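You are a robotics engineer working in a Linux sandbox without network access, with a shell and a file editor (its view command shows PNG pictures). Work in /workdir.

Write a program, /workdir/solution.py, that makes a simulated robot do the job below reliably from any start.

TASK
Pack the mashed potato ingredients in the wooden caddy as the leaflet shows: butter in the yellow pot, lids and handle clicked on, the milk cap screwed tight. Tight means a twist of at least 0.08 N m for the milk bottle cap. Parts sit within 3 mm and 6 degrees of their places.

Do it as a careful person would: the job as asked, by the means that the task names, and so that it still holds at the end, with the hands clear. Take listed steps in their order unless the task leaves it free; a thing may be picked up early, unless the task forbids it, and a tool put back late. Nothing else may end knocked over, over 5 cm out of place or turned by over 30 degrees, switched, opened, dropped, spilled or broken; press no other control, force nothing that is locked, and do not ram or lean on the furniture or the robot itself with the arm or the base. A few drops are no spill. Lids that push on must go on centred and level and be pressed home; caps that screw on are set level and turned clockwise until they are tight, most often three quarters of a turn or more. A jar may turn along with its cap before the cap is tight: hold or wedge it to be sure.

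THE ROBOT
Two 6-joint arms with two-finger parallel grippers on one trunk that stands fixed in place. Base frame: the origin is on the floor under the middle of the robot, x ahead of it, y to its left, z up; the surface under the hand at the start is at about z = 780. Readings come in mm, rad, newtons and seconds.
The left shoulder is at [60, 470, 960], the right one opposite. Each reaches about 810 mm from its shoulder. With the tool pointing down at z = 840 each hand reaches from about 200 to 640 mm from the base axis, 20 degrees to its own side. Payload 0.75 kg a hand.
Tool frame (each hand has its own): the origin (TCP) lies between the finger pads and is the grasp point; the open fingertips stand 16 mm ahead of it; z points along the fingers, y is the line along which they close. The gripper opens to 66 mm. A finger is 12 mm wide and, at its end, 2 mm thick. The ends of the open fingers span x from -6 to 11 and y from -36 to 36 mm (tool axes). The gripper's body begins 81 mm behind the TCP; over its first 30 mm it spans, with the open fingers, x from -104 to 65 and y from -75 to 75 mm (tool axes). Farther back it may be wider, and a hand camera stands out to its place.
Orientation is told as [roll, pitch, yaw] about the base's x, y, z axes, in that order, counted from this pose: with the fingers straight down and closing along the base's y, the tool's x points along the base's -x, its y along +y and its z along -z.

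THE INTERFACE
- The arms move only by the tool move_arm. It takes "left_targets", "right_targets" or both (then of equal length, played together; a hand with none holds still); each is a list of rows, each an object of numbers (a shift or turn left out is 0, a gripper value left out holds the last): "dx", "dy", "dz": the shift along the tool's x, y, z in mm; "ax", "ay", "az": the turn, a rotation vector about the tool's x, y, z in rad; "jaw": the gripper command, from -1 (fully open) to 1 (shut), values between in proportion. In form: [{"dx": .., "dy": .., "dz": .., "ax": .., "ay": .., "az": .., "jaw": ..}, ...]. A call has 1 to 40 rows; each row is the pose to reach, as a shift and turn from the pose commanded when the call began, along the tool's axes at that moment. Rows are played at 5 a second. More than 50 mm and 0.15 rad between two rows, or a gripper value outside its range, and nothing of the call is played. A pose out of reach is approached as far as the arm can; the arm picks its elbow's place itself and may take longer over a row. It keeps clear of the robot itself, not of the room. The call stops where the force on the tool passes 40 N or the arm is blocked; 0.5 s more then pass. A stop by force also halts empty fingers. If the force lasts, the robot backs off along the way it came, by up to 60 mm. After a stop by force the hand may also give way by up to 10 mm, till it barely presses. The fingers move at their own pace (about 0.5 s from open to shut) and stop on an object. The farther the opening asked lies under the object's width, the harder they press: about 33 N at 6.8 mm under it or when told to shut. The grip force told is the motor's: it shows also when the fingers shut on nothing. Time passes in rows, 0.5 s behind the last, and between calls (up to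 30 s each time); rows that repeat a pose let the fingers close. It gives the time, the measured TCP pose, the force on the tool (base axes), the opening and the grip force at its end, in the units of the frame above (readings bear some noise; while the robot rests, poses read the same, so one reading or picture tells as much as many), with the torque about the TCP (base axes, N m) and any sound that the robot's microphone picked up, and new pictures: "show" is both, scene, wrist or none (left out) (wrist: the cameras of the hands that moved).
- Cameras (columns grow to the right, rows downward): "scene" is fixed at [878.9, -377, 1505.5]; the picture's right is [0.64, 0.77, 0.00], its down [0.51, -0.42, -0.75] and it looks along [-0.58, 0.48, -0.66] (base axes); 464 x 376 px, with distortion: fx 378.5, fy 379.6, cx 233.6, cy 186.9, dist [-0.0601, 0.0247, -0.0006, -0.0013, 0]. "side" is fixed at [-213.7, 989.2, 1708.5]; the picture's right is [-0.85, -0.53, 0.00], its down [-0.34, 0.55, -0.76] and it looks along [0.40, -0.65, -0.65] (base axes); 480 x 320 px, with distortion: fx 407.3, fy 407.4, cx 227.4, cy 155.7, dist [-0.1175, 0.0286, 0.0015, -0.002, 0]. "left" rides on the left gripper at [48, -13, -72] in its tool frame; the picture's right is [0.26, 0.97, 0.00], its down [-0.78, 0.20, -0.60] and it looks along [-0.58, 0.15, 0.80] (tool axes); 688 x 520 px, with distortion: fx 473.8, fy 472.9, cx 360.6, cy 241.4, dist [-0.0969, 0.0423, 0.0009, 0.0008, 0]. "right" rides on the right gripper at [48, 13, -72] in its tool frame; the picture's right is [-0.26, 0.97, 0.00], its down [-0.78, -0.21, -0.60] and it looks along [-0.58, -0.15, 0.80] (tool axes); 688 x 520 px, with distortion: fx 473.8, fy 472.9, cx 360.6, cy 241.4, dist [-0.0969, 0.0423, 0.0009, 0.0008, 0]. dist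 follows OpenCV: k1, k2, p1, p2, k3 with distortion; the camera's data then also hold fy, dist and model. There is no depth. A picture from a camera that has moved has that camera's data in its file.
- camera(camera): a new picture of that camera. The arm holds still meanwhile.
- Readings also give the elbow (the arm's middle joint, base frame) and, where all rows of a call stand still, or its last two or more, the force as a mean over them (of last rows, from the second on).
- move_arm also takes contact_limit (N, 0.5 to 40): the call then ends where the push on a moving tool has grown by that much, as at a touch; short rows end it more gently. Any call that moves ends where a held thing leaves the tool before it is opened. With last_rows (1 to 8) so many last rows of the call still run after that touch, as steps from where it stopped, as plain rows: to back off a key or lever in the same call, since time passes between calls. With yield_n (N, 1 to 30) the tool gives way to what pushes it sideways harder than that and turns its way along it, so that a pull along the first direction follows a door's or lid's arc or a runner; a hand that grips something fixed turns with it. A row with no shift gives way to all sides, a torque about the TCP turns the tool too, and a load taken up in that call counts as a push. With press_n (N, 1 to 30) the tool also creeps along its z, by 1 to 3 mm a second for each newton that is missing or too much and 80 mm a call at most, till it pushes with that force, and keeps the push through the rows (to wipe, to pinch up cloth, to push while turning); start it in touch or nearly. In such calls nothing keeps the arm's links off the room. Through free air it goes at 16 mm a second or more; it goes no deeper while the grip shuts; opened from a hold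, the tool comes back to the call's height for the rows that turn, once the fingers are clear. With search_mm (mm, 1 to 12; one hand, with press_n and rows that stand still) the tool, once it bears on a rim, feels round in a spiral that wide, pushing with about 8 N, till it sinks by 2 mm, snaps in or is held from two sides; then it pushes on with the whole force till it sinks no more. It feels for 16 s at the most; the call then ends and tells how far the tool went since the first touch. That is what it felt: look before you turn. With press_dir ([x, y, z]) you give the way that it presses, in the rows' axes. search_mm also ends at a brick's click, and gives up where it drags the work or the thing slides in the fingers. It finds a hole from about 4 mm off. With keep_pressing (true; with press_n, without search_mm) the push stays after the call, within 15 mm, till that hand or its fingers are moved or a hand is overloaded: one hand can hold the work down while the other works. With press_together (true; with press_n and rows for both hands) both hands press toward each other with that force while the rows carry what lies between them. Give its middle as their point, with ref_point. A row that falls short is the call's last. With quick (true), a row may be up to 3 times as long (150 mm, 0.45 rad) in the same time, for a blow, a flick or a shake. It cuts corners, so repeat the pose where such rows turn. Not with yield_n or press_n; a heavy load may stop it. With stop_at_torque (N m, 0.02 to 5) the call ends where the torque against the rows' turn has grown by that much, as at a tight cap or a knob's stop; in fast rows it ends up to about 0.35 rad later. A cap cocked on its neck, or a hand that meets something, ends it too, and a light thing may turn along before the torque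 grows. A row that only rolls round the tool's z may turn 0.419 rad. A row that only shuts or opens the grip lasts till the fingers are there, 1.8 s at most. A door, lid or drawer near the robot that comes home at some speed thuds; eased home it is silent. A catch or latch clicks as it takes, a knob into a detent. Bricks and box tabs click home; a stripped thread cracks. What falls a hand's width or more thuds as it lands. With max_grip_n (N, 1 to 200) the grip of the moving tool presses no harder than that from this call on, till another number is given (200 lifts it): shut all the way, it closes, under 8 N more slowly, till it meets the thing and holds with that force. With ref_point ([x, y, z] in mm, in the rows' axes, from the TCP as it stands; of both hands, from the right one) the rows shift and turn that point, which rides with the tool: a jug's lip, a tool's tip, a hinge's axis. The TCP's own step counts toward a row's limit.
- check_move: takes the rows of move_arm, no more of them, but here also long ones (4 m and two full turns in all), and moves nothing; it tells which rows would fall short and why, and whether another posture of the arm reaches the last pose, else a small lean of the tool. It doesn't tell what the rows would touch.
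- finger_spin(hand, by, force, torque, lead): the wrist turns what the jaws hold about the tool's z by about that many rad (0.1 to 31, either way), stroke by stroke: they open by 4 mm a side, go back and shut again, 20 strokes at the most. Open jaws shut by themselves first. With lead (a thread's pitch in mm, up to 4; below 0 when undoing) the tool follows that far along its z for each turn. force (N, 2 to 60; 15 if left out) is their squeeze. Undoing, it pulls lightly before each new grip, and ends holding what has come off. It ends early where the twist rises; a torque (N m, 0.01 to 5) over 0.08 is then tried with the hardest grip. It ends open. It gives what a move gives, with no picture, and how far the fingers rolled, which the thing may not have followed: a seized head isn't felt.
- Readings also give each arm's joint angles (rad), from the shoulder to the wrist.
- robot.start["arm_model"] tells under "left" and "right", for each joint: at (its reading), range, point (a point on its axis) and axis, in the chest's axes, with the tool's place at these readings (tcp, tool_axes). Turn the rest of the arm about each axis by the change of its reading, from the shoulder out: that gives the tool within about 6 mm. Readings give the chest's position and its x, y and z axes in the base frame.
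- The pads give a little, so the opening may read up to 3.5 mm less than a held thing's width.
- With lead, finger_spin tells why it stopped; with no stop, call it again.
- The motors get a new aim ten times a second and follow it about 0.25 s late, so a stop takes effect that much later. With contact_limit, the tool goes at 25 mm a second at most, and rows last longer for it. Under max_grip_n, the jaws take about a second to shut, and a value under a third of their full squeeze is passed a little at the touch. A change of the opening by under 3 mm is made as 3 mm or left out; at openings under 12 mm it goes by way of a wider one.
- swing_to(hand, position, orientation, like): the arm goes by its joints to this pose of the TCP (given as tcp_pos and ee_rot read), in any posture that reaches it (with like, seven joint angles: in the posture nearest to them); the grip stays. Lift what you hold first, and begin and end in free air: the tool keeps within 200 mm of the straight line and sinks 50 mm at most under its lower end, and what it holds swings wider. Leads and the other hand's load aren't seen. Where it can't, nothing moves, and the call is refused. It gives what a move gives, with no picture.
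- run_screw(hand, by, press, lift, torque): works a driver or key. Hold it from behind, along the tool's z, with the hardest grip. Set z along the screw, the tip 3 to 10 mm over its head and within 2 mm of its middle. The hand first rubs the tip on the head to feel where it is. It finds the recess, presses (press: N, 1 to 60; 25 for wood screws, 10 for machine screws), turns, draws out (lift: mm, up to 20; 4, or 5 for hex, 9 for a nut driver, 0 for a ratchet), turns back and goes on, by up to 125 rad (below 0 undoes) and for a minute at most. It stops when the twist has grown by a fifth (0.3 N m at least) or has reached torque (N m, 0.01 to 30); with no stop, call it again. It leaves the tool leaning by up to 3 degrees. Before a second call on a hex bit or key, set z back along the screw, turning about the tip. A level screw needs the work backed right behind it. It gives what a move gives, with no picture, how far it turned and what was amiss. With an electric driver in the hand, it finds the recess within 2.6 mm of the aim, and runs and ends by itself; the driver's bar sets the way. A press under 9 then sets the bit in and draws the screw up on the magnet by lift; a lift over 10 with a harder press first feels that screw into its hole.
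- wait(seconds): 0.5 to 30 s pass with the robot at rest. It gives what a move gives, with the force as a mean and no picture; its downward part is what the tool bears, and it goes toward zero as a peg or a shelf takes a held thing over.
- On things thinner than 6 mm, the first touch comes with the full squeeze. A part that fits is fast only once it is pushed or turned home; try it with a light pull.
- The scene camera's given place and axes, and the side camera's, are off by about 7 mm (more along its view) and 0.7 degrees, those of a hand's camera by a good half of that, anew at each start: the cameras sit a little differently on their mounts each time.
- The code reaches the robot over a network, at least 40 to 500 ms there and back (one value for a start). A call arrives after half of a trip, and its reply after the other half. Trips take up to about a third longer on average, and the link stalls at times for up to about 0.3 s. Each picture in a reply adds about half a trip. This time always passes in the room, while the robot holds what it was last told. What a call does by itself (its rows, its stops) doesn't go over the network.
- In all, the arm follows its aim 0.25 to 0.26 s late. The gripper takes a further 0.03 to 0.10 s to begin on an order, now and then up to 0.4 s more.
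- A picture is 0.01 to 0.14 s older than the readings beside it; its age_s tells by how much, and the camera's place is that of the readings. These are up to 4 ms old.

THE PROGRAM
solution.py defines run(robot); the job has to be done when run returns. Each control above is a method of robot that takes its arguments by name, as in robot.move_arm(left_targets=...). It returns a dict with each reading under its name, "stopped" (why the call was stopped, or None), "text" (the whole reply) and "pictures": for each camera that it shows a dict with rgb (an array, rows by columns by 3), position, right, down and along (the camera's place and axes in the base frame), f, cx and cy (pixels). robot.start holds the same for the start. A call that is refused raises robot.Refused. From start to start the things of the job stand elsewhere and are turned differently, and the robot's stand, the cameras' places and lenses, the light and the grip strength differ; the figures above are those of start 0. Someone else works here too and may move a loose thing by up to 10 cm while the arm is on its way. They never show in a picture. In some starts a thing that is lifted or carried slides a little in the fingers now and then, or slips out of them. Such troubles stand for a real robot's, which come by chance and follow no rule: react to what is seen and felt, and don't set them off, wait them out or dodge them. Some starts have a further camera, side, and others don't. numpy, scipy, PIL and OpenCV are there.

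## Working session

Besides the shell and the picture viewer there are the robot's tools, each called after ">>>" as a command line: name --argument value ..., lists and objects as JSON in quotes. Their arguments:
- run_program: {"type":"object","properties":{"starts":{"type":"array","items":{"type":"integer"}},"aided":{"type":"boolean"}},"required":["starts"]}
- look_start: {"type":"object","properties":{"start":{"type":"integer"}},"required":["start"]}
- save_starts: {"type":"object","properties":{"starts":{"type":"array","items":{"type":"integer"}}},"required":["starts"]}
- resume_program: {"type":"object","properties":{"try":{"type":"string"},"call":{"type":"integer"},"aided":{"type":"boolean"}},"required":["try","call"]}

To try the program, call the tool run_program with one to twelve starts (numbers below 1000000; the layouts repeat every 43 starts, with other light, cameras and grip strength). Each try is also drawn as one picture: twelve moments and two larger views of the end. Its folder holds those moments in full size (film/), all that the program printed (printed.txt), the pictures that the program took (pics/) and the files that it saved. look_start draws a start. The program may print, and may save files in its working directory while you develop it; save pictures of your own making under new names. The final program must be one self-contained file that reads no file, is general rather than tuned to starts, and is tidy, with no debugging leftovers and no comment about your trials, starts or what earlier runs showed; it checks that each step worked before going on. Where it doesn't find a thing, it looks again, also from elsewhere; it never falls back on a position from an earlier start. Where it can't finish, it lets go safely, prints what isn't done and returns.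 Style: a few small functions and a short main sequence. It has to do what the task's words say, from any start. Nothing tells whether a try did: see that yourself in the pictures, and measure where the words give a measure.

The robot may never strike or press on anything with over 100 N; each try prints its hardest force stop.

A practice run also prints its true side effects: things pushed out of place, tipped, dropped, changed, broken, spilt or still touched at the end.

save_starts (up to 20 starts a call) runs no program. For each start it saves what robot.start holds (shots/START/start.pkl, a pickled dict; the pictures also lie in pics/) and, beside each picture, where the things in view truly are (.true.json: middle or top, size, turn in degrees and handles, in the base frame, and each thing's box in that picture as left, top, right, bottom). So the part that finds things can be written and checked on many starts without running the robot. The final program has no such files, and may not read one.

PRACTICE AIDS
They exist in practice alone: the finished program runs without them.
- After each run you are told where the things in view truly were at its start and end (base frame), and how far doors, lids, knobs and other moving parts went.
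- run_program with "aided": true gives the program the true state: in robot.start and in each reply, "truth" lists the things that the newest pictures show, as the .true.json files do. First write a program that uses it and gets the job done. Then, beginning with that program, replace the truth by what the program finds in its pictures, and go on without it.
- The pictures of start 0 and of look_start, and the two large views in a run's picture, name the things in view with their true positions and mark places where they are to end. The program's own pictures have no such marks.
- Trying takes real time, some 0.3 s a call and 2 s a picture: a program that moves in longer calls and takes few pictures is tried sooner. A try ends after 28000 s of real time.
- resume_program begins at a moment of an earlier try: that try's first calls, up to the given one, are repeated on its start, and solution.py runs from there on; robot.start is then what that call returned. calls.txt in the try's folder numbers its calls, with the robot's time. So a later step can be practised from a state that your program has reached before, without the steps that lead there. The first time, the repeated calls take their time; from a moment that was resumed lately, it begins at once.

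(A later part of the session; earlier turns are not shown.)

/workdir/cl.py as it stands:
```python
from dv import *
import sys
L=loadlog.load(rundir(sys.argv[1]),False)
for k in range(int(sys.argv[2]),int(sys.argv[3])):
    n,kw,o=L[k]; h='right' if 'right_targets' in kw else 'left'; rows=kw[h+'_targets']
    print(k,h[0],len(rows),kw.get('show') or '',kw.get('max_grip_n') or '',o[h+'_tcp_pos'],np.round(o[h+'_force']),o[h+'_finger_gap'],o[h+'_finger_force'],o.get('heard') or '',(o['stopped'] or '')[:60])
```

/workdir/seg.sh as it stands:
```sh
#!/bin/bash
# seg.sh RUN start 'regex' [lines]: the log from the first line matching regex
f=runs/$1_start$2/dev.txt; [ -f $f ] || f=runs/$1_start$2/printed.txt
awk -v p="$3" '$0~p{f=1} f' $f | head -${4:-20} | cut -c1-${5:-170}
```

```bash
cd /workdir && ./seg.sh 041 52 'long divider' 60
```

```text
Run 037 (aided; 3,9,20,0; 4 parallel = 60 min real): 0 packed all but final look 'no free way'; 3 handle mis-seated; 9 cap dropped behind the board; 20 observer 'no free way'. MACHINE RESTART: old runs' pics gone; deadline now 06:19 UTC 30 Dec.
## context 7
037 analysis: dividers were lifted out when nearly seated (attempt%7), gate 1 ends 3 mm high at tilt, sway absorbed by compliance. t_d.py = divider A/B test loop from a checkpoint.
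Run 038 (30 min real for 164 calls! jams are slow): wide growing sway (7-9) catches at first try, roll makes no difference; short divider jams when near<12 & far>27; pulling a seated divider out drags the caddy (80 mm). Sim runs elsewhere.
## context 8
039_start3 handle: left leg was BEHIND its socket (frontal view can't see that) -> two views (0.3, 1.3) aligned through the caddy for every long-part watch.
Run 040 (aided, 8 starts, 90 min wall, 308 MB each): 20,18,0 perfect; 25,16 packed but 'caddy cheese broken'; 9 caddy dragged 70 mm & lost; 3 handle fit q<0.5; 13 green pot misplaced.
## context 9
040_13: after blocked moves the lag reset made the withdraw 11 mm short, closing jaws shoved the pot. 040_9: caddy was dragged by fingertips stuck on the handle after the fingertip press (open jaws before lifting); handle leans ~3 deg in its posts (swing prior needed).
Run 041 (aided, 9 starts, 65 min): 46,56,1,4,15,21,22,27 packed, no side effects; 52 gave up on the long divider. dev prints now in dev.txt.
long divider right False cost 4.76 tilt 35 t244 call 64
    spot long divider q0.88 n168 [0.8 -0.9 -0.6 0.0 -0.4 0.0]
    grip [0.6 1.0 -0.1 -0.3 0.2 -0.1] F [7.3 0.0 2.2] gap 3.7 
    at 8 [0.3 0.1 9.2 -0.1 -0.1 0.0] F [0.6 0.9 -0.9] gap 3.7 
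    at 0 [-0.1 0.5 -0.8 0.2 0.1 0.0] F [3.5 4.4 -1.4] gap 3.7 
long divider left True cost 0.59 tilt 15 t337 call 89
    spot long divider q0.81 n188 [-16.4 8.5 1.7 0.0 0.2 -0.3]
    grip [-0.4 -0.1 -0.0 0.0 -0.2 0.1] F [1.2 -0.9 -0.1] gap 0.0 
Trying again: the fingers missed the long divider
    track caddy q0.81 n405 [-0.2 -0.0 0.2 -0.1 0.1 0.0]
long divider left True cost 0.48 tilt 15 t387 call 104
    spot long divider q0.68 n192 [-4.8 -1.8 1.0 0.0 -0.3 0.2]
    grip [0.9 -0.5 -0.3 0.0 -0.0 -0.1] F [-0.3 0.7 -1.1] gap 0.0 
Trying again: the fingers missed the long divider
    track caddy q0.81 n404 [0.1 0.0 -0.1 0.0 -0.0 -0.0]
long divider left True cost 0.48 tilt 15 t433 call 118
    spot long divider q0.65 n192 [-1.0 -1.9 -0.7 0.0 -1.9 0.0]
    grip [0.4 0.7 -0.0 -0.1 0.0 0.0] F [-0.3 0.7 -0.5] gap 0.0 
Trying again: the fingers missed the long divider
    track caddy q0.81 n405 [-0.0 -0.0 -0.0 0.0 0.0 -0.0]
long divider left True cost 0.48 tilt 15 t485 call 134
    spot long divider q0.64 n190 [-0.7 -1.6 -0.4 0.0 -1.5 0.1]
    grip [-0.4 0.2 -1.2 -0.1 0.0 0.2] F [0.7 -0.4 -0.6] gap 0.0 
Trying again: the fingers missed the long divider
    track caddy q0.80 n403 [-0.0 -0.0 0.0 0.0 -0.0 0.0]
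long divider left True cost 0.47 tilt 15 t533 call 149
    spot long divider q0.63 n192 [-0.7 -2.8 0.3 0.0 -1.4 0.1]
    grip [0.7 1.0 0.5 -0.0 0.3 0.2] F [0.5 0.5 -0.9] gap 0.0 
Trying again: the fingers missed the long divider
    track caddy q0.80 n410 [0.0 0.0 -0.0 -0.0 0.0 -0.0]
long divider left True cost 0.48 tilt 15 t584 call 165
    spot long divider q0.59 n192 [-0.5 -1.8 0.1 0.0 -1.6 -0.0]
    grip [0.4 1.2 -0.1 -0.2 -0.1 -0.0] F [-0.2 -0.3 -1.4] gap 0.0 
Trying again: the fingers missed the long divider
    track caddy q0.80 n407 [-0.0 -0.0 -0.0 0.0 -0.0 0.0]
long divider left True cost 0.48 tilt 15 t632 call 180
    spot long divider q0.59 n190 [-0.4 -1.8 -0.4 0.0 -1.1 0.0]
    grip [-0.7 -0.3 -1.2 0.2 -0.1 0.1] F [-1.6 0.7 -1.0] gap 0.0 
Trying again: the fingers missed the long divider
    track caddy q0.81 n407 [-0.0 0.0 0.0 -0.0 0.0 -0.0]
long divider left True cost 0.49 tilt 15 t681 call 195
    spot long divider q0.61 n193 [-4.0 0.1 -0.2 0.0 -1.8 -0.3]
    grip [-0.6 -1.1 0.7 0.1 -0.0 0.0] F [-1.1 0.4 -0.7] gap 0.0 
Trying again: the fingers missed the long divider
    track caddy q0.81 n407 [-0.0 0.0 0.0 -0.0 0.0 -0.0]
long divider left True cost 0.54 tilt 15 t733 call 212
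    spot long divider q0.51 n195 [1.4 -4.3 1.8 -0.0 -0.0 0.2]
    grip [-1.0 0.3 -0.2 -0.1 -0.3 -0.2] F [0.7 0.4 0.0] gap 0.0 
Trying again: the fingers missed the long divider
    track caddy q0.81 n405 [-0.0 -0.0 0.0 0.0 0.0 0.0]
long divider left True cost 0.53 tilt 15 t780 call 226
    spot long divider q0.56 n193 [0.5 -2.5 0.2 -0.0 -1.3 0.1]
    grip [-1.1 0.2 -0.9 0.0 -0.2 0.2] F [0.8 -1.0 0.1] gap 0.0 
Trying again: the fingers missed the long divider
    track caddy q0.81 n406 [-0.0 -0.0 0.0 0.0 0.0 0.0]
long divider left True cost 0.57 tilt 15 t826 call 240
    spot long divider q0.57 n192 [-0.4 -3.7 -0.2 0.1 -0.9 0.0]
    grip [-0.6 -0.2 0.1 0.0 -0.1 0.4] F [0.1 0.0 -0.4] gap 0.0 
Trying again: the fingers missed the long divider
    track caddy q0.81 n408 [0.0 -0.0 -0.1 0.0 -0.0 -0.0]
```

```bash
cd /workdir && wc -l src/*.py && cat src/i_carry.py
```

```text
  239 src/a_geom.py
  220 src/b_model.py
  197 src/c_view.py
  217 src/d_arm.py
  176 src/e_find.py
  172 src/f_move.py
   58 src/g_survey.py
   90 src/h_grip.py
  166 src/i_carry.py
  191 src/j_fit.py
  144 src/k_pack.py
 1870 total


# ---------------------------------------------------------------- taking and leaving parts

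def hover(bench, arm, part, grip):
    """Brings the open hand over the part, where its camera sees it well."""
    bodies, lead = bench.obstacles(), part.height - part.hold + 28
    for back, aside in product((lead, lead + 20, lead - 12), (15, 0, 30, -15)):
        q = arm.angles(part.pose @ grip @ pose([aside, 0, -back]))
        if arm.room(q) > 0 and clearance(arm.dots(q), bodies) > 4:
            return travel(bench, arm, q)
    raise Trouble(f"the {arm.hand} hand cannot get over the {part.name}")


def spot(bench, part, view):
    """Measures the pose of a resting part in a view; tells whether it is there."""
    inside = part.kind == "cube" and part.seated(part.pose)
    bodies = bench.obstacles(part, part.seat) + [(POT_WALL, part.seat.pose)] if inside else bench.obstacles(part)
    doubt = part.rest_doubt(part.pose, 3) + spread(0, 0, 0.5 if part.packed else 1.5, 0, 0, 0)
    fit = Search(part.shape, part.pose, doubt, [view], bodies)
    for stray in part.strays if fit.merit < 0.65 else ():
        other = Search(part.shape, part.pose @ stray, doubt, [view], bodies)
        fit = other if other.merit > max(fit.merit + 0.03, 0.57) else fit
    note(view, 'spot', part, fit)  # dev
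    if fit.found:
        part.pose = fit.pose
    return fit.found


def clasp(arm, part, grip):
    """Closes the hand on a part whose pose has just been measured."""
    tool = part.pose @ grip
    before = tool @ pose(-(part.height - part.hold + 12) * Z)
    arm.reach(before, gap=part.width + 14)
    arm.trim(before, 1.5)
    arm.reach(tool, 4)
    arm.trim(tool, 1.2)
    arm.set_jaws(0, max_grip_n=part.squeeze)
    tell('grip', to_twist(inverse(tool) @ arm.tool), arm)  # dev
    if not fills(arm, part):
        withdraw(arm, part)
        raise Trouble(f"the fingers missed the {part.name}")
    grasp = inverse(arm.tool) @ part.pose
    centre = apply(grasp, apply(grip, PAD))
    square = np.cross(grasp[:3, :3] @ grip[:3, 1], Y) * (part.kind in ("divider", "cube"))
    arm.held, arm.grasp = part, pose(centre * [1, 0, 1], turn(square)) @ pose(-centre) @ grasp


def fills(arm, part):
    """Whether the fingers stand as they do on this part."""
    return part.width - 2.5 - 0.12 * part.width < arm.gap < part.width + 2.5


def take(bench, part, carry):
    """Looks at a part from close by and grips it; gives the arm that holds it."""
    arm, lean = carry.arm, inverse(part.pose) @ carry.start
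    if carry.grip is not None:
        park(bench, arm.other)
        arm.set_jaws(OPEN)
        hover(bench, arm, part, lean @ carry.grip)
        view = look(arm)
        if (not part.packed or track(bench, view)) and spot(bench, part, view):
            part.pose, arm.heard = part.pose @ lean, ""
            clasp(arm, part, carry.grip)
            return arm
    if isinstance(part, Round) and not part.packed:
        part.lose(part.pose)
    raise Trouble(f"the {part.name} is not where it was, or out of reach")


def withdraw(arm, part):
    arm.set_jaws(part.width + part.opening)
    arm.reach(arm.tool @ pose(-(part.height - part.hold + 20) * Z), 4)
    arm.set_jaws(OPEN)


def release(arm):
    part, arm.held = arm.held, None
    part.pose = arm.tool @ arm.grasp
    withdraw(arm, part)


def lift_to(bench, arm, end):
    """Lifts the held part clear and carries it to above a pose."""
    part = arm.held
    arm.reach(shifted(arm.tool, (20 if isinstance(part, Round) else 32) * Z), 4)
    travel(bench, arm, arm.angles(shifted(end, (part.depth + 15) * Z) @ inverse(arm.grasp)))


def set_down(arm, end):
    bring(arm, end, 8, 2.5)
    bring(arm, end, 0, step=2)
    arm.bear([arm.joints], -2 * Z)
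    part = arm.held
    release(arm)
    part.pose = end


def watch(bench, arm, views):
    """Measures in views of the hand at rest how the part sits in it, and where its seat is; tells whether it could."""
    part, guess, fits = arm.held, arm.tool @ arm.grasp, []
    for view in views:
        if not track(bench, view, [(part.shape, guess)]):
            return False
        view.pose = inverse(bench.caddy.pose) @ view.pose
    for view in views:
        view.pose = bench.caddy.pose @ view.pose
    doubt = in_outer_frame(inverse(arm.grasp) @ pose(PAD), spread(1.5, 0.5 if view is arm.view else 1, 2, 0.015, 0.04, 0.012))
    for scale, reach in ((1, 6), (2, 10), (4, 14)):
        fit = Search(part.shape, guess, doubt * scale ** 2 + part.swing, views, bench.things(), reach)
        for v in views: note(v, 'held' if v is view else None, part, fit, guess)  # dev
        fits += [(fit.quality - 0.01 * scale, fit.pose)] * int(fit.found)
        if fit.found and fit.quality > 0.7:
            break
    if fits:
        arm.grasp = inverse(arm.tool) @ max(fits, key=first)[1]
    view.covers.append((part.shape, arm.tool @ arm.grasp))
    return bool(fits) and (part.seat is bench.caddy or spot(bench, part.seat, view))


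def vantages(bench, arm):
    """Postures near the present one from which the hand's camera sees the caddy and the seat past the held part."""
    part, view, bodies = arm.held, copy(arm.view), bench.obstacles() + arm.other.bodies
    view.fingers = finger_shape(arm.gap)

    def surcharge(q):
        if arm.room(q) < 0 or clearance(arm.dots(q), bodies) < min(clearance(arm.dots(arm.joints), bodies), 8):
            return np.inf
        view.pose, covers = arm.true(q) @ arm.mount, [(part.shape, arm.true(q) @ arm.grasp)]
        counts = [len(view.shown(*thing.body, bench.things(thing) + covers)) for thing in (bench.caddy, part.seat)]
        return 3 * np.maximum(1 - np.divide(counts, (100, 55)), 0).sum()

    shifts = corners(range(-75, 76, 25), range(-75, 76, 25), (0, 25, 60))
    return choices([(np.linalg.norm(by) / 100, arm.angles(shifted(arm.tool, by))) for by in shifts], surcharge, 0.08)


def sight(bench, arm):
    """Measures the held part and its place with the hand's own camera; gives the place, turned as the part is."""
    start = arm.joints
    for q in islice(vantages(bench, arm), 3):
        travel(bench, arm, q)
        if watch(bench, arm, [look(arm)]):
            travel(bench, arm, start)
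            return facing(arm, arm.held.goal)
    raise Trouble(f"the {arm.held.name} or its place is not to be seen")


def facing(arm, place):
    """That place, upright and turned as the held part is."""
    return pose(place[:3, 3], levelled(arm.tool @ arm.grasp, 0)[:3, :3])


def bring(arm, goal, height, tolerance=np.inf, step=4):
    """Brings the held part to that height above a goal."""
    tool = shifted(goal, height * Z) @ inverse(arm.grasp)
    arm.reach(tool, step)
    arm.trim(tool, tolerance, tries=5 * (tolerance < np.inf))
    at('at %.0f' % height, arm, goal)  # dev


def rub(arm, place, start, end, wander):
    """Lowers the held part slowly while it wanders, so that it drops into the opening it meets."""
    tool = lambda numbers: place(*numbers) @ inverse(arm.grasp)
    arm.reach(tool(start), 3)
    arm.trim(tool(start), 1.5, 60, 2)
    arm.play([arm.angles(tool(numbers)) for numbers in start + SHARES * np.subtract(end, start) + wander])
```

```bash
cd /workdir && python3 cl.py 041_start52 62 105; ls runs/041_start52/pics | head -60
```

```text
62 l 1 wrist  [477.8, 46.9, 888.2] [ 0.  0. -1.] 66.0 0.1  
63 l 25   [523.9, 96.4, 885.8] [-2.  2. -2.] 66.0 0.0  
64 l 1 wrist  [524.0, 96.4, 886.0] [-2.  2. -1.] 66.0 0.2  
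65 l 27   [271.8, 463.6, 1109.8] [-0. -0. -1.] 66.0 0.1  
66 l 4   [259.8, 470.1, 1109.9] [ 1. -0.  0.] 66.0 0.1  
67 r 3   [258.5, -470.0, 1110.1] [ 1.  0. -1.] 66.0 0.0  
68 r 27   [656.2, -270.7, 875.6] [-1. -1. -0.] 66.0 0.1  
69 r 5   [656.8, -268.2, 865.9] [-1.  0.  0.] 66.0 0.1  
70 r 1 wrist  [656.8, -268.2, 866.1] [-0.  1. -1.] 66.0 0.1  
71 r 7   [658.3, -271.9, 840.5] [-5. -0. -0.] 19.0 0.0  
72 r 4   [658.5, -273.1, 838.1] [ 5.  2. -1.] 19.0 0.1  
73 r 4   [659.5, -273.0, 842.2] [8. 2. 0.] 19.0 0.1  
74 r 8   [661.1, -262.1, 826.2] [-5.  0. -1.] 19.0 0.0  
75 r 4   [660.6, -261.1, 824.2] [-6. -1. -1.] 19.0 0.0  
76 r 4   [661.1, -261.3, 824.0] [-4.  0. -1.] 19.0 0.0  
77 r 4   [661.0, -261.3, 823.3] [ 9.  2. -1.] 19.0 0.1  
78 r 4   [660.1, -261.2, 823.7] [ 4.  0. -1.] 19.0 0.2  
79 r 4   [661.9, -260.2, 828.0] [-9. -1. -2.] 19.0 0.0  
80 r 3  200 [662.3, -260.7, 827.8] [7. 0. 2.] 3.7 33.1  
81 r 11   [660.8, -260.1, 856.6] [-7. -2. -1.] 3.7 33.0  
82 r 27   [421.9, 89.3, 864.3] [ 2.  2. -1.] 3.7 32.6  
83 r 12   [422.0, 89.7, 832.2] [ 1.  1. -1.] 3.7 32.6  
84 r 8   [421.8, 89.9, 822.2] [ 4.  4. -1.] 3.7 33.0  
85 r 5   [421.6, 90.0, 822.1] [-3. -3.  4.] 3.7 32.9  
86 r 2   [421.8, 90.1, 821.9] [6. 6. 2.] 3.7 33.0  
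87 r 3   [422.1, 89.8, 821.7] [ 1.  1. -2.] 11.9 0.1  
88 r 11   [419.8, 73.2, 844.4] [-0.  0. -1.] 11.9 0.0  
89 r 3   [419.9, 72.3, 844.6] [1. 1. 1.] 66.0 0.0  
90 r 27   [324.3, -425.9, 1102.0] [-1.  0. -1.] 66.0 0.1  
91 r 8   [260.4, -469.2, 1109.3] [ 1. -0.  1.] 66.0 0.0  
92 l 3   [259.3, 470.3, 1110.1] [1. 0. 0.] 66.0 0.1  
93 l 26   [413.7, 167.6, 864.3] [-1.  2. -1.] 66.0 0.1  
94 l 1 wrist  [413.7, 167.4, 864.6] [-2.  1. -1.] 66.0 0.0  
95 l 7   [399.1, 155.9, 854.9] [-1.  2. -1.] 19.0 0.2  
96 l 9   [398.1, 150.8, 834.3] [-1.  0. -1.] 19.0 0.0  
97 l 3  200 [398.6, 150.5, 834.6] [ 1. -1. -0.] 0.0 25.7  
98 l 3   [398.4, 150.7, 835.0] [-1.  2.  0.] 11.9 0.1  
99 l 11   [400.4, 157.6, 864.7] [ 1. -1. -1.] 11.9 0.0  
100 l 3   [400.4, 157.6, 864.8] [ 1. -0. -0.] 66.0 0.0  
101 l 26   [258.6, 469.3, 1107.4] [ 0.  1. -1.] 66.0 0.1  
102 r 3   [259.4, -469.4, 1109.0] [ 0. -0.  1.] 66.0 0.0  
103 r 26   [417.6, -46.2, 1005.4] [ 1. -0.  0.] 66.0 0.1  
104 r 1 wrist  [417.6, -46.1, 1005.4] [0. 0. 0.] 66.0 0.1  
000_left.json
000_left.png
000_right.json
000_right.png
000_scene.json
000_scene.png
000_side.json
000_side.png
006_left.json
006_left.png
008_left.json
008_left.png
013_left.json
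013_left.png
016_left.json
016_left.png
019_left.json
019_left.png
022_left.json
022_left.png
024_left.json
024_left.png
028_left.json
028_left.png
030_left.json
030_left.png
033_left.json
033_left.png
038_right.json
038_right.png
041_right.json
041_right.png
045_right.json
045_right.png
048_right.json
048_right.png
050_right.json
050_right.png
053_right.json
053_right.png
056_right.json
056_right.png
058_right.json
058_right.png
061_right.json
061_right.png
064_right.json
064_right.png
071_right.json
071_right.png
073_right.json
073_right.png
076_right.json
076_right.png
083_left.json
083_left.png
086_left.json
086_left.png
088_left.json
088_left.png
```

```bash
cd /workdir && cat src/k_pack.py src/h_grip.py
```

```text
# ---------------------------------------------------------------- packing

TOLERANCES = {"pot": 4, "lid": 2, "bottle": 4, "cap": 2}


def home_of(part):
    """Where a part belongs once all that is under it stands in its place."""
    return home_of(part.seat) @ part.place if part.seat else part.pose


def leave(arm, part):
    """Lets go of a part; a loose one is first stood, with what it is fastened to, in the middle of its cell."""
    if part.kind in TOLERANCES:
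        bring(arm, facing(arm, home_of(part)), 1.5, 0.8)
    release(arm)


def deliver(bench, part):
    """Carries a part to its place, or to a station on the way."""
    if part.pose is None:
        find_again(bench, part)
    carry, direct = plan(bench, part)
    print(part.name, carry.arm.hand, direct, 'cost %.2f' % carry.cost, carry.grip is not None and 'tilt %.0f' % np.degrees(np.arccos(-carry.grip[2, 2])), 't%.0f' % carry.arm.reply['time'], 'call', bench.robot.n + bench.robot.n0)  # dev
    arm = take(bench, part, carry)
    if not (direct and part.kind == "cap" and part.seated(part.pose)):
        lift_to(bench, arm, carry.end)
    if not direct:
        return set_down(arm, carry.end)
    FITS[part.kind](bench, arm, part)
    part.packed = True
    if arm.held:
        leave(arm, part)
    part.pose = levelled(part.pose, part.goal[2, 3]) if isinstance(part, Round) else part.goal


def close_views(bench, part):
    """Views of a packed part: from a hand that is near it already, then from several sides."""
    top = apply(part.pose, circle(part.width / 2, part.height, 8)[:, :3])
    for arm in bench.arms:
        if np.linalg.norm((arm.tool - part.pose)[:3, 3]) < 100:
            yield look(arm)
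    for side, heading in product((part.side, -part.side), (0.8, 0)):
        arm = bench.arms[side < 0]
        park(bench, arm.other)
        aim(bench, arm, top.mean(0), 210, heading, 1.2, top, bench.things(part, part.seat))
        yield look(arm)


def offset(bench, part):
    """How far a packed part is seen to stand from its place."""
    for view in close_views(bench, part):
        if track(bench, view) and spot(bench, part, view):
            if part.kind in ("lid", "cap", "top"):
                part.seat.pose = part.pose @ inverse(part.place)
            print('    off', part.name, fmt((part.pose - home_of(part))[:3, 3])); truth(bench, part)  # dev
            return np.linalg.norm((part.pose - home_of(part))[:2, 3])
    part.lose(part.pose)
    raise Trouble(f"the {part.name} is not seen in its place")


def let_go(bench, arm):
    """Frees a hand after a mishap: what it still holds is left at its place, or else stood on the board."""
    part, grip, here = arm.held, inverse(arm.grasp), arm.tool @ arm.grasp
    if not fills(arm, part):
        arm.held, part.pose, part.packed = None, part.goal, True
        if part.kind != "cube" or np.linalg.norm((here - part.goal)[:2, 3]) > 12:
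            part.lose(here)
        return
    if part.seated(here):
        return release(arm)
    ends = [part.pose] if part.kind == "handle" else stations(bench, part, here, here)
    for end in (T for station in ends for T in spins(station, part.spin_steps[1])):
        if reaches(arm, [end], grip, part.depth + 15) and crowding(arm, part, end, grip, part.width + 14, bench.obstacles()) < 1:
            lift_to(bench, arm, end)
            return set_down(arm, end)
    raise Trouble(f"there is no place to put the {part.name} down")


def free_hands(bench):
    for arm in bench.arms:
        if arm.held:
            let_go(bench, arm)


def recover(bench, arm):
    """Frees the hands after a mishap and sees where the caddy stands."""
    with suppress(Trouble):
        free_hands(bench)
        track(bench, *survey(bench, arm, [(bench.caddy.pose[:2, 3] * [1, arm.side], 340, 0.7)]))


def pack(bench, part, allowance=0.0):
    """Works on a part till it is seen to sit in its place, and clears up after each mishap."""
    for attempt in range(12):
        tolerance = TOLERANCES.get(part.kind, 8) + allowance + 0.1 * attempt
        try:
            free_hands(bench)
            if not part.packed:
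                deliver(bench, part)
            elif not isinstance(part, Round) or offset(bench, part) < tolerance:
                return
            else:
                leave(take(bench, part, best_stance(bench, part, part.pose, part.pose)), part)
        except Trouble as trouble:
            print("Trying again:", trouble)
            recover(bench, bench.arms[part.side < 0])
    raise Trouble(f"the {part.name} does not come to sit in its place")


def get_ready(bench):
    for arm in bench.arms:
        arm.follow(arm.arc(arm.joints, arm.home))
    for arm in bench.arms:
        find_caddy(bench, arm)
        find_parts(bench, arm)
        park(bench, arm)
    for arm in bench.arms[::-1]:
        survey(bench, arm, CLOSE_UPS)


def finish(bench):
    with suppress(Trouble):
        free_hands(bench)
    for arm in bench.arms:
        with suppress(Trouble):
            park(bench, arm)


def run(robot):
    bench = Bench(robot)
    *contents, handle = bench.parts
    closures = [part for part in contents if part.kind in ("lid", "cap", "top")]
    try:
        get_ready(bench)
        for part in contents + closures + [handle]:
            pack(bench, part)
        for part in closures:
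            pack(bench, part, 0.8)
        print("The caddy is packed.")
    except Trouble as trouble:
        print(f"Given up: {trouble}. Not packed:", ", ".join(part.name for part in bench.parts if not part.packed) or "nothing")
    finish(bench)


# ---------------------------------------------------------------- choosing a grip

Carry = namedtuple("Carry", "cost arm grip start end")


def reaches(arm, twins, grip, rise, turning=False):
    """Pairs of a cost and one of a part's twin poses at which the arm can hold it by this grip, cheapest first."""
    found = []
    for twin in twins:
        tool = twin @ grip
        q = arm.angles(tool)
        others = [shifted(tool, rise * Z)] + [twin @ pose(axes=turn(spin * Z)) @ grip for spin in (0.5, -0.5) * turning]
        room = arm.room(q) > 0 and min(arm.room(q), *(arm.room(arm.angles(T)) for T in others))
        if room > 0:
            found.append((2 * (1 + tool[2, 2]) + 0.1 * q[3] ** 2 + 0.04 * q[5] ** 2 + 10 * max(0.35 - room, 0) ** 2, twin))
    return sorted(found, key=first)


def crowding(arm, part, T, grip, gap, bodies):
    """A cost for how near the hand comes to other things when it takes or leaves the part at T."""
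    tool, fingers = T @ grip, finger_dots(round(min(gap, OPEN)))
    tools = [tool, tool @ pose(-20 * Z), tool @ pose(-45 * Z), shifted(tool, 20 * Z)]
    blades = np.vstack([apply(T, fingers) for T in tools])
    hand = np.vstack([apply(T, PALM_DOTS) for T in tools] + [apply(arm.forearm(arm.angles(tool)), FOREARM_DOTS)])
    if (blades[:, 2] - ground(blades)).min() < -0.5:
        return np.inf
    free = min(clearance(blades[blades[:, 2] > ground(blades) + 7], bodies, 7),
               clearance(hand, bodies + [(part.shape, T)], 20) / 2 - 2)
    return 1.5 / free - 1.5 / 7 if free > 0.5 else np.inf


def stance(bench, arm, part, start, end):
    """The cheapest way for an arm to carry a part between two poses."""
    bodies = bench.obstacles(part, part.seat if part.kind == "cube" else None)
    options, best = [], Carry(np.inf, arm, None, start, end)
    starts = [(strain, spins(start @ lean, part.spin_steps[0])) for strain, lean in part.leans]
    for (cost, grip), (strain, twins) in product(part.grips(), starts):
        picks = reaches(arm, twins, grip, 25)
        drops = picks and reaches(arm, spins(end, part.spin_steps[1]), grip, part.depth + 15, part.kind == "cap")
        if drops:
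            options.append((cost + strain + picks[0][0] + drops[0][0], cost + strain, grip, picks, drops))
    for bound, cost, grip, picks, drops in takewhile(lambda option: option[0] < best.cost, sorted(options, key=first)):
        pick = cheapest(picks, lambda T: crowding(arm, part, T, grip, part.width + 14, bodies))
        if cost + pick[0] + drops[0][0] < best.cost:
            drop = cheapest(drops, lambda T: crowding(arm, part, T, grip, part.width + part.opening, bodies))
            best = min(best, Carry(cost + pick[0] + drop[0], arm, grip, pick[1], drop[1]), key=first)
    return best


def best_stance(bench, part, start, end):
    return min((stance(bench, arm, part, start, end) for arm in bench.arms), key=first)


def stretch(bench, *poses):
    """How far beyond its easy reach the better placed arm has to go for all these poses."""
    return max(min(max(np.linalg.norm((T - arm.base)[:2, 3]) for T in poses) for arm in bench.arms) - 560, 0)


def stations(bench, part, start, end, lying=False):
    """Free places on the board where a part can be put down on its way between two poses, the handiest first."""
    axes = [turn(spin * Z) for spin in (np.arange(4) * np.pi / 4 if part.kind == "divider" else [0])]
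    if lying:
        axes = [turn(heading * Z) @ turn(-np.pi / 2 * Y) for heading in (0.7, -0.7)]
    bodies, found = bench.obstacles(part), []
    for x, y, R in product(range(-102, 160, 20), range(-400, 401, 25), axes):
        dots = apply(pose([x, y, 0], R), part.dots)
        if (ground(dots) == 0).all() and clearance(dots * [1, 1, 0] + 20 * Z, bodies, 19) > 13:
            found.append(pose([x, y, lying * part.width / 2], R))
    way = lambda A, B: np.hypot(stretch(bench, A, B), np.linalg.norm((A - B)[:2, 3]) / 6) ** 2
    return sorted(found, key=lambda T: way(start, T) + way(T, end))


def plan(bench, part):
    """The next carry: straight to the part's place if that is handy, else to a station; tells which of the two."""
    direct = best_stance(bench, part, part.pose, part.goal)
    if direct.cost < 2.5 or part.kind == "handle":
        return direct, True
    relays = [(direct.cost - 1, direct, True)]
    for k, station in enumerate(stations(bench, part, part.pose, part.goal)[:60]):
        carry = best_stance(bench, part, part.pose, station)
        if carry.cost < min(relays, key=first)[0]:
            relays.append((carry.cost + best_stance(bench, part, station, part.goal).cost, carry, False))
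        if min(relays, key=first)[0] < 1.5 + k / 10:
            break
    if min(relays, key=first)[0] == np.inf and part.pose[2, 2] < 0.3:
        turns = [best_stance(bench, part, part.pose, T) for T in stations(bench, part, part.pose, part.goal, True)[:12]]
        relays += [(carry.cost, carry, False) for carry in turns]
    return min(relays, key=first)[1:]
```

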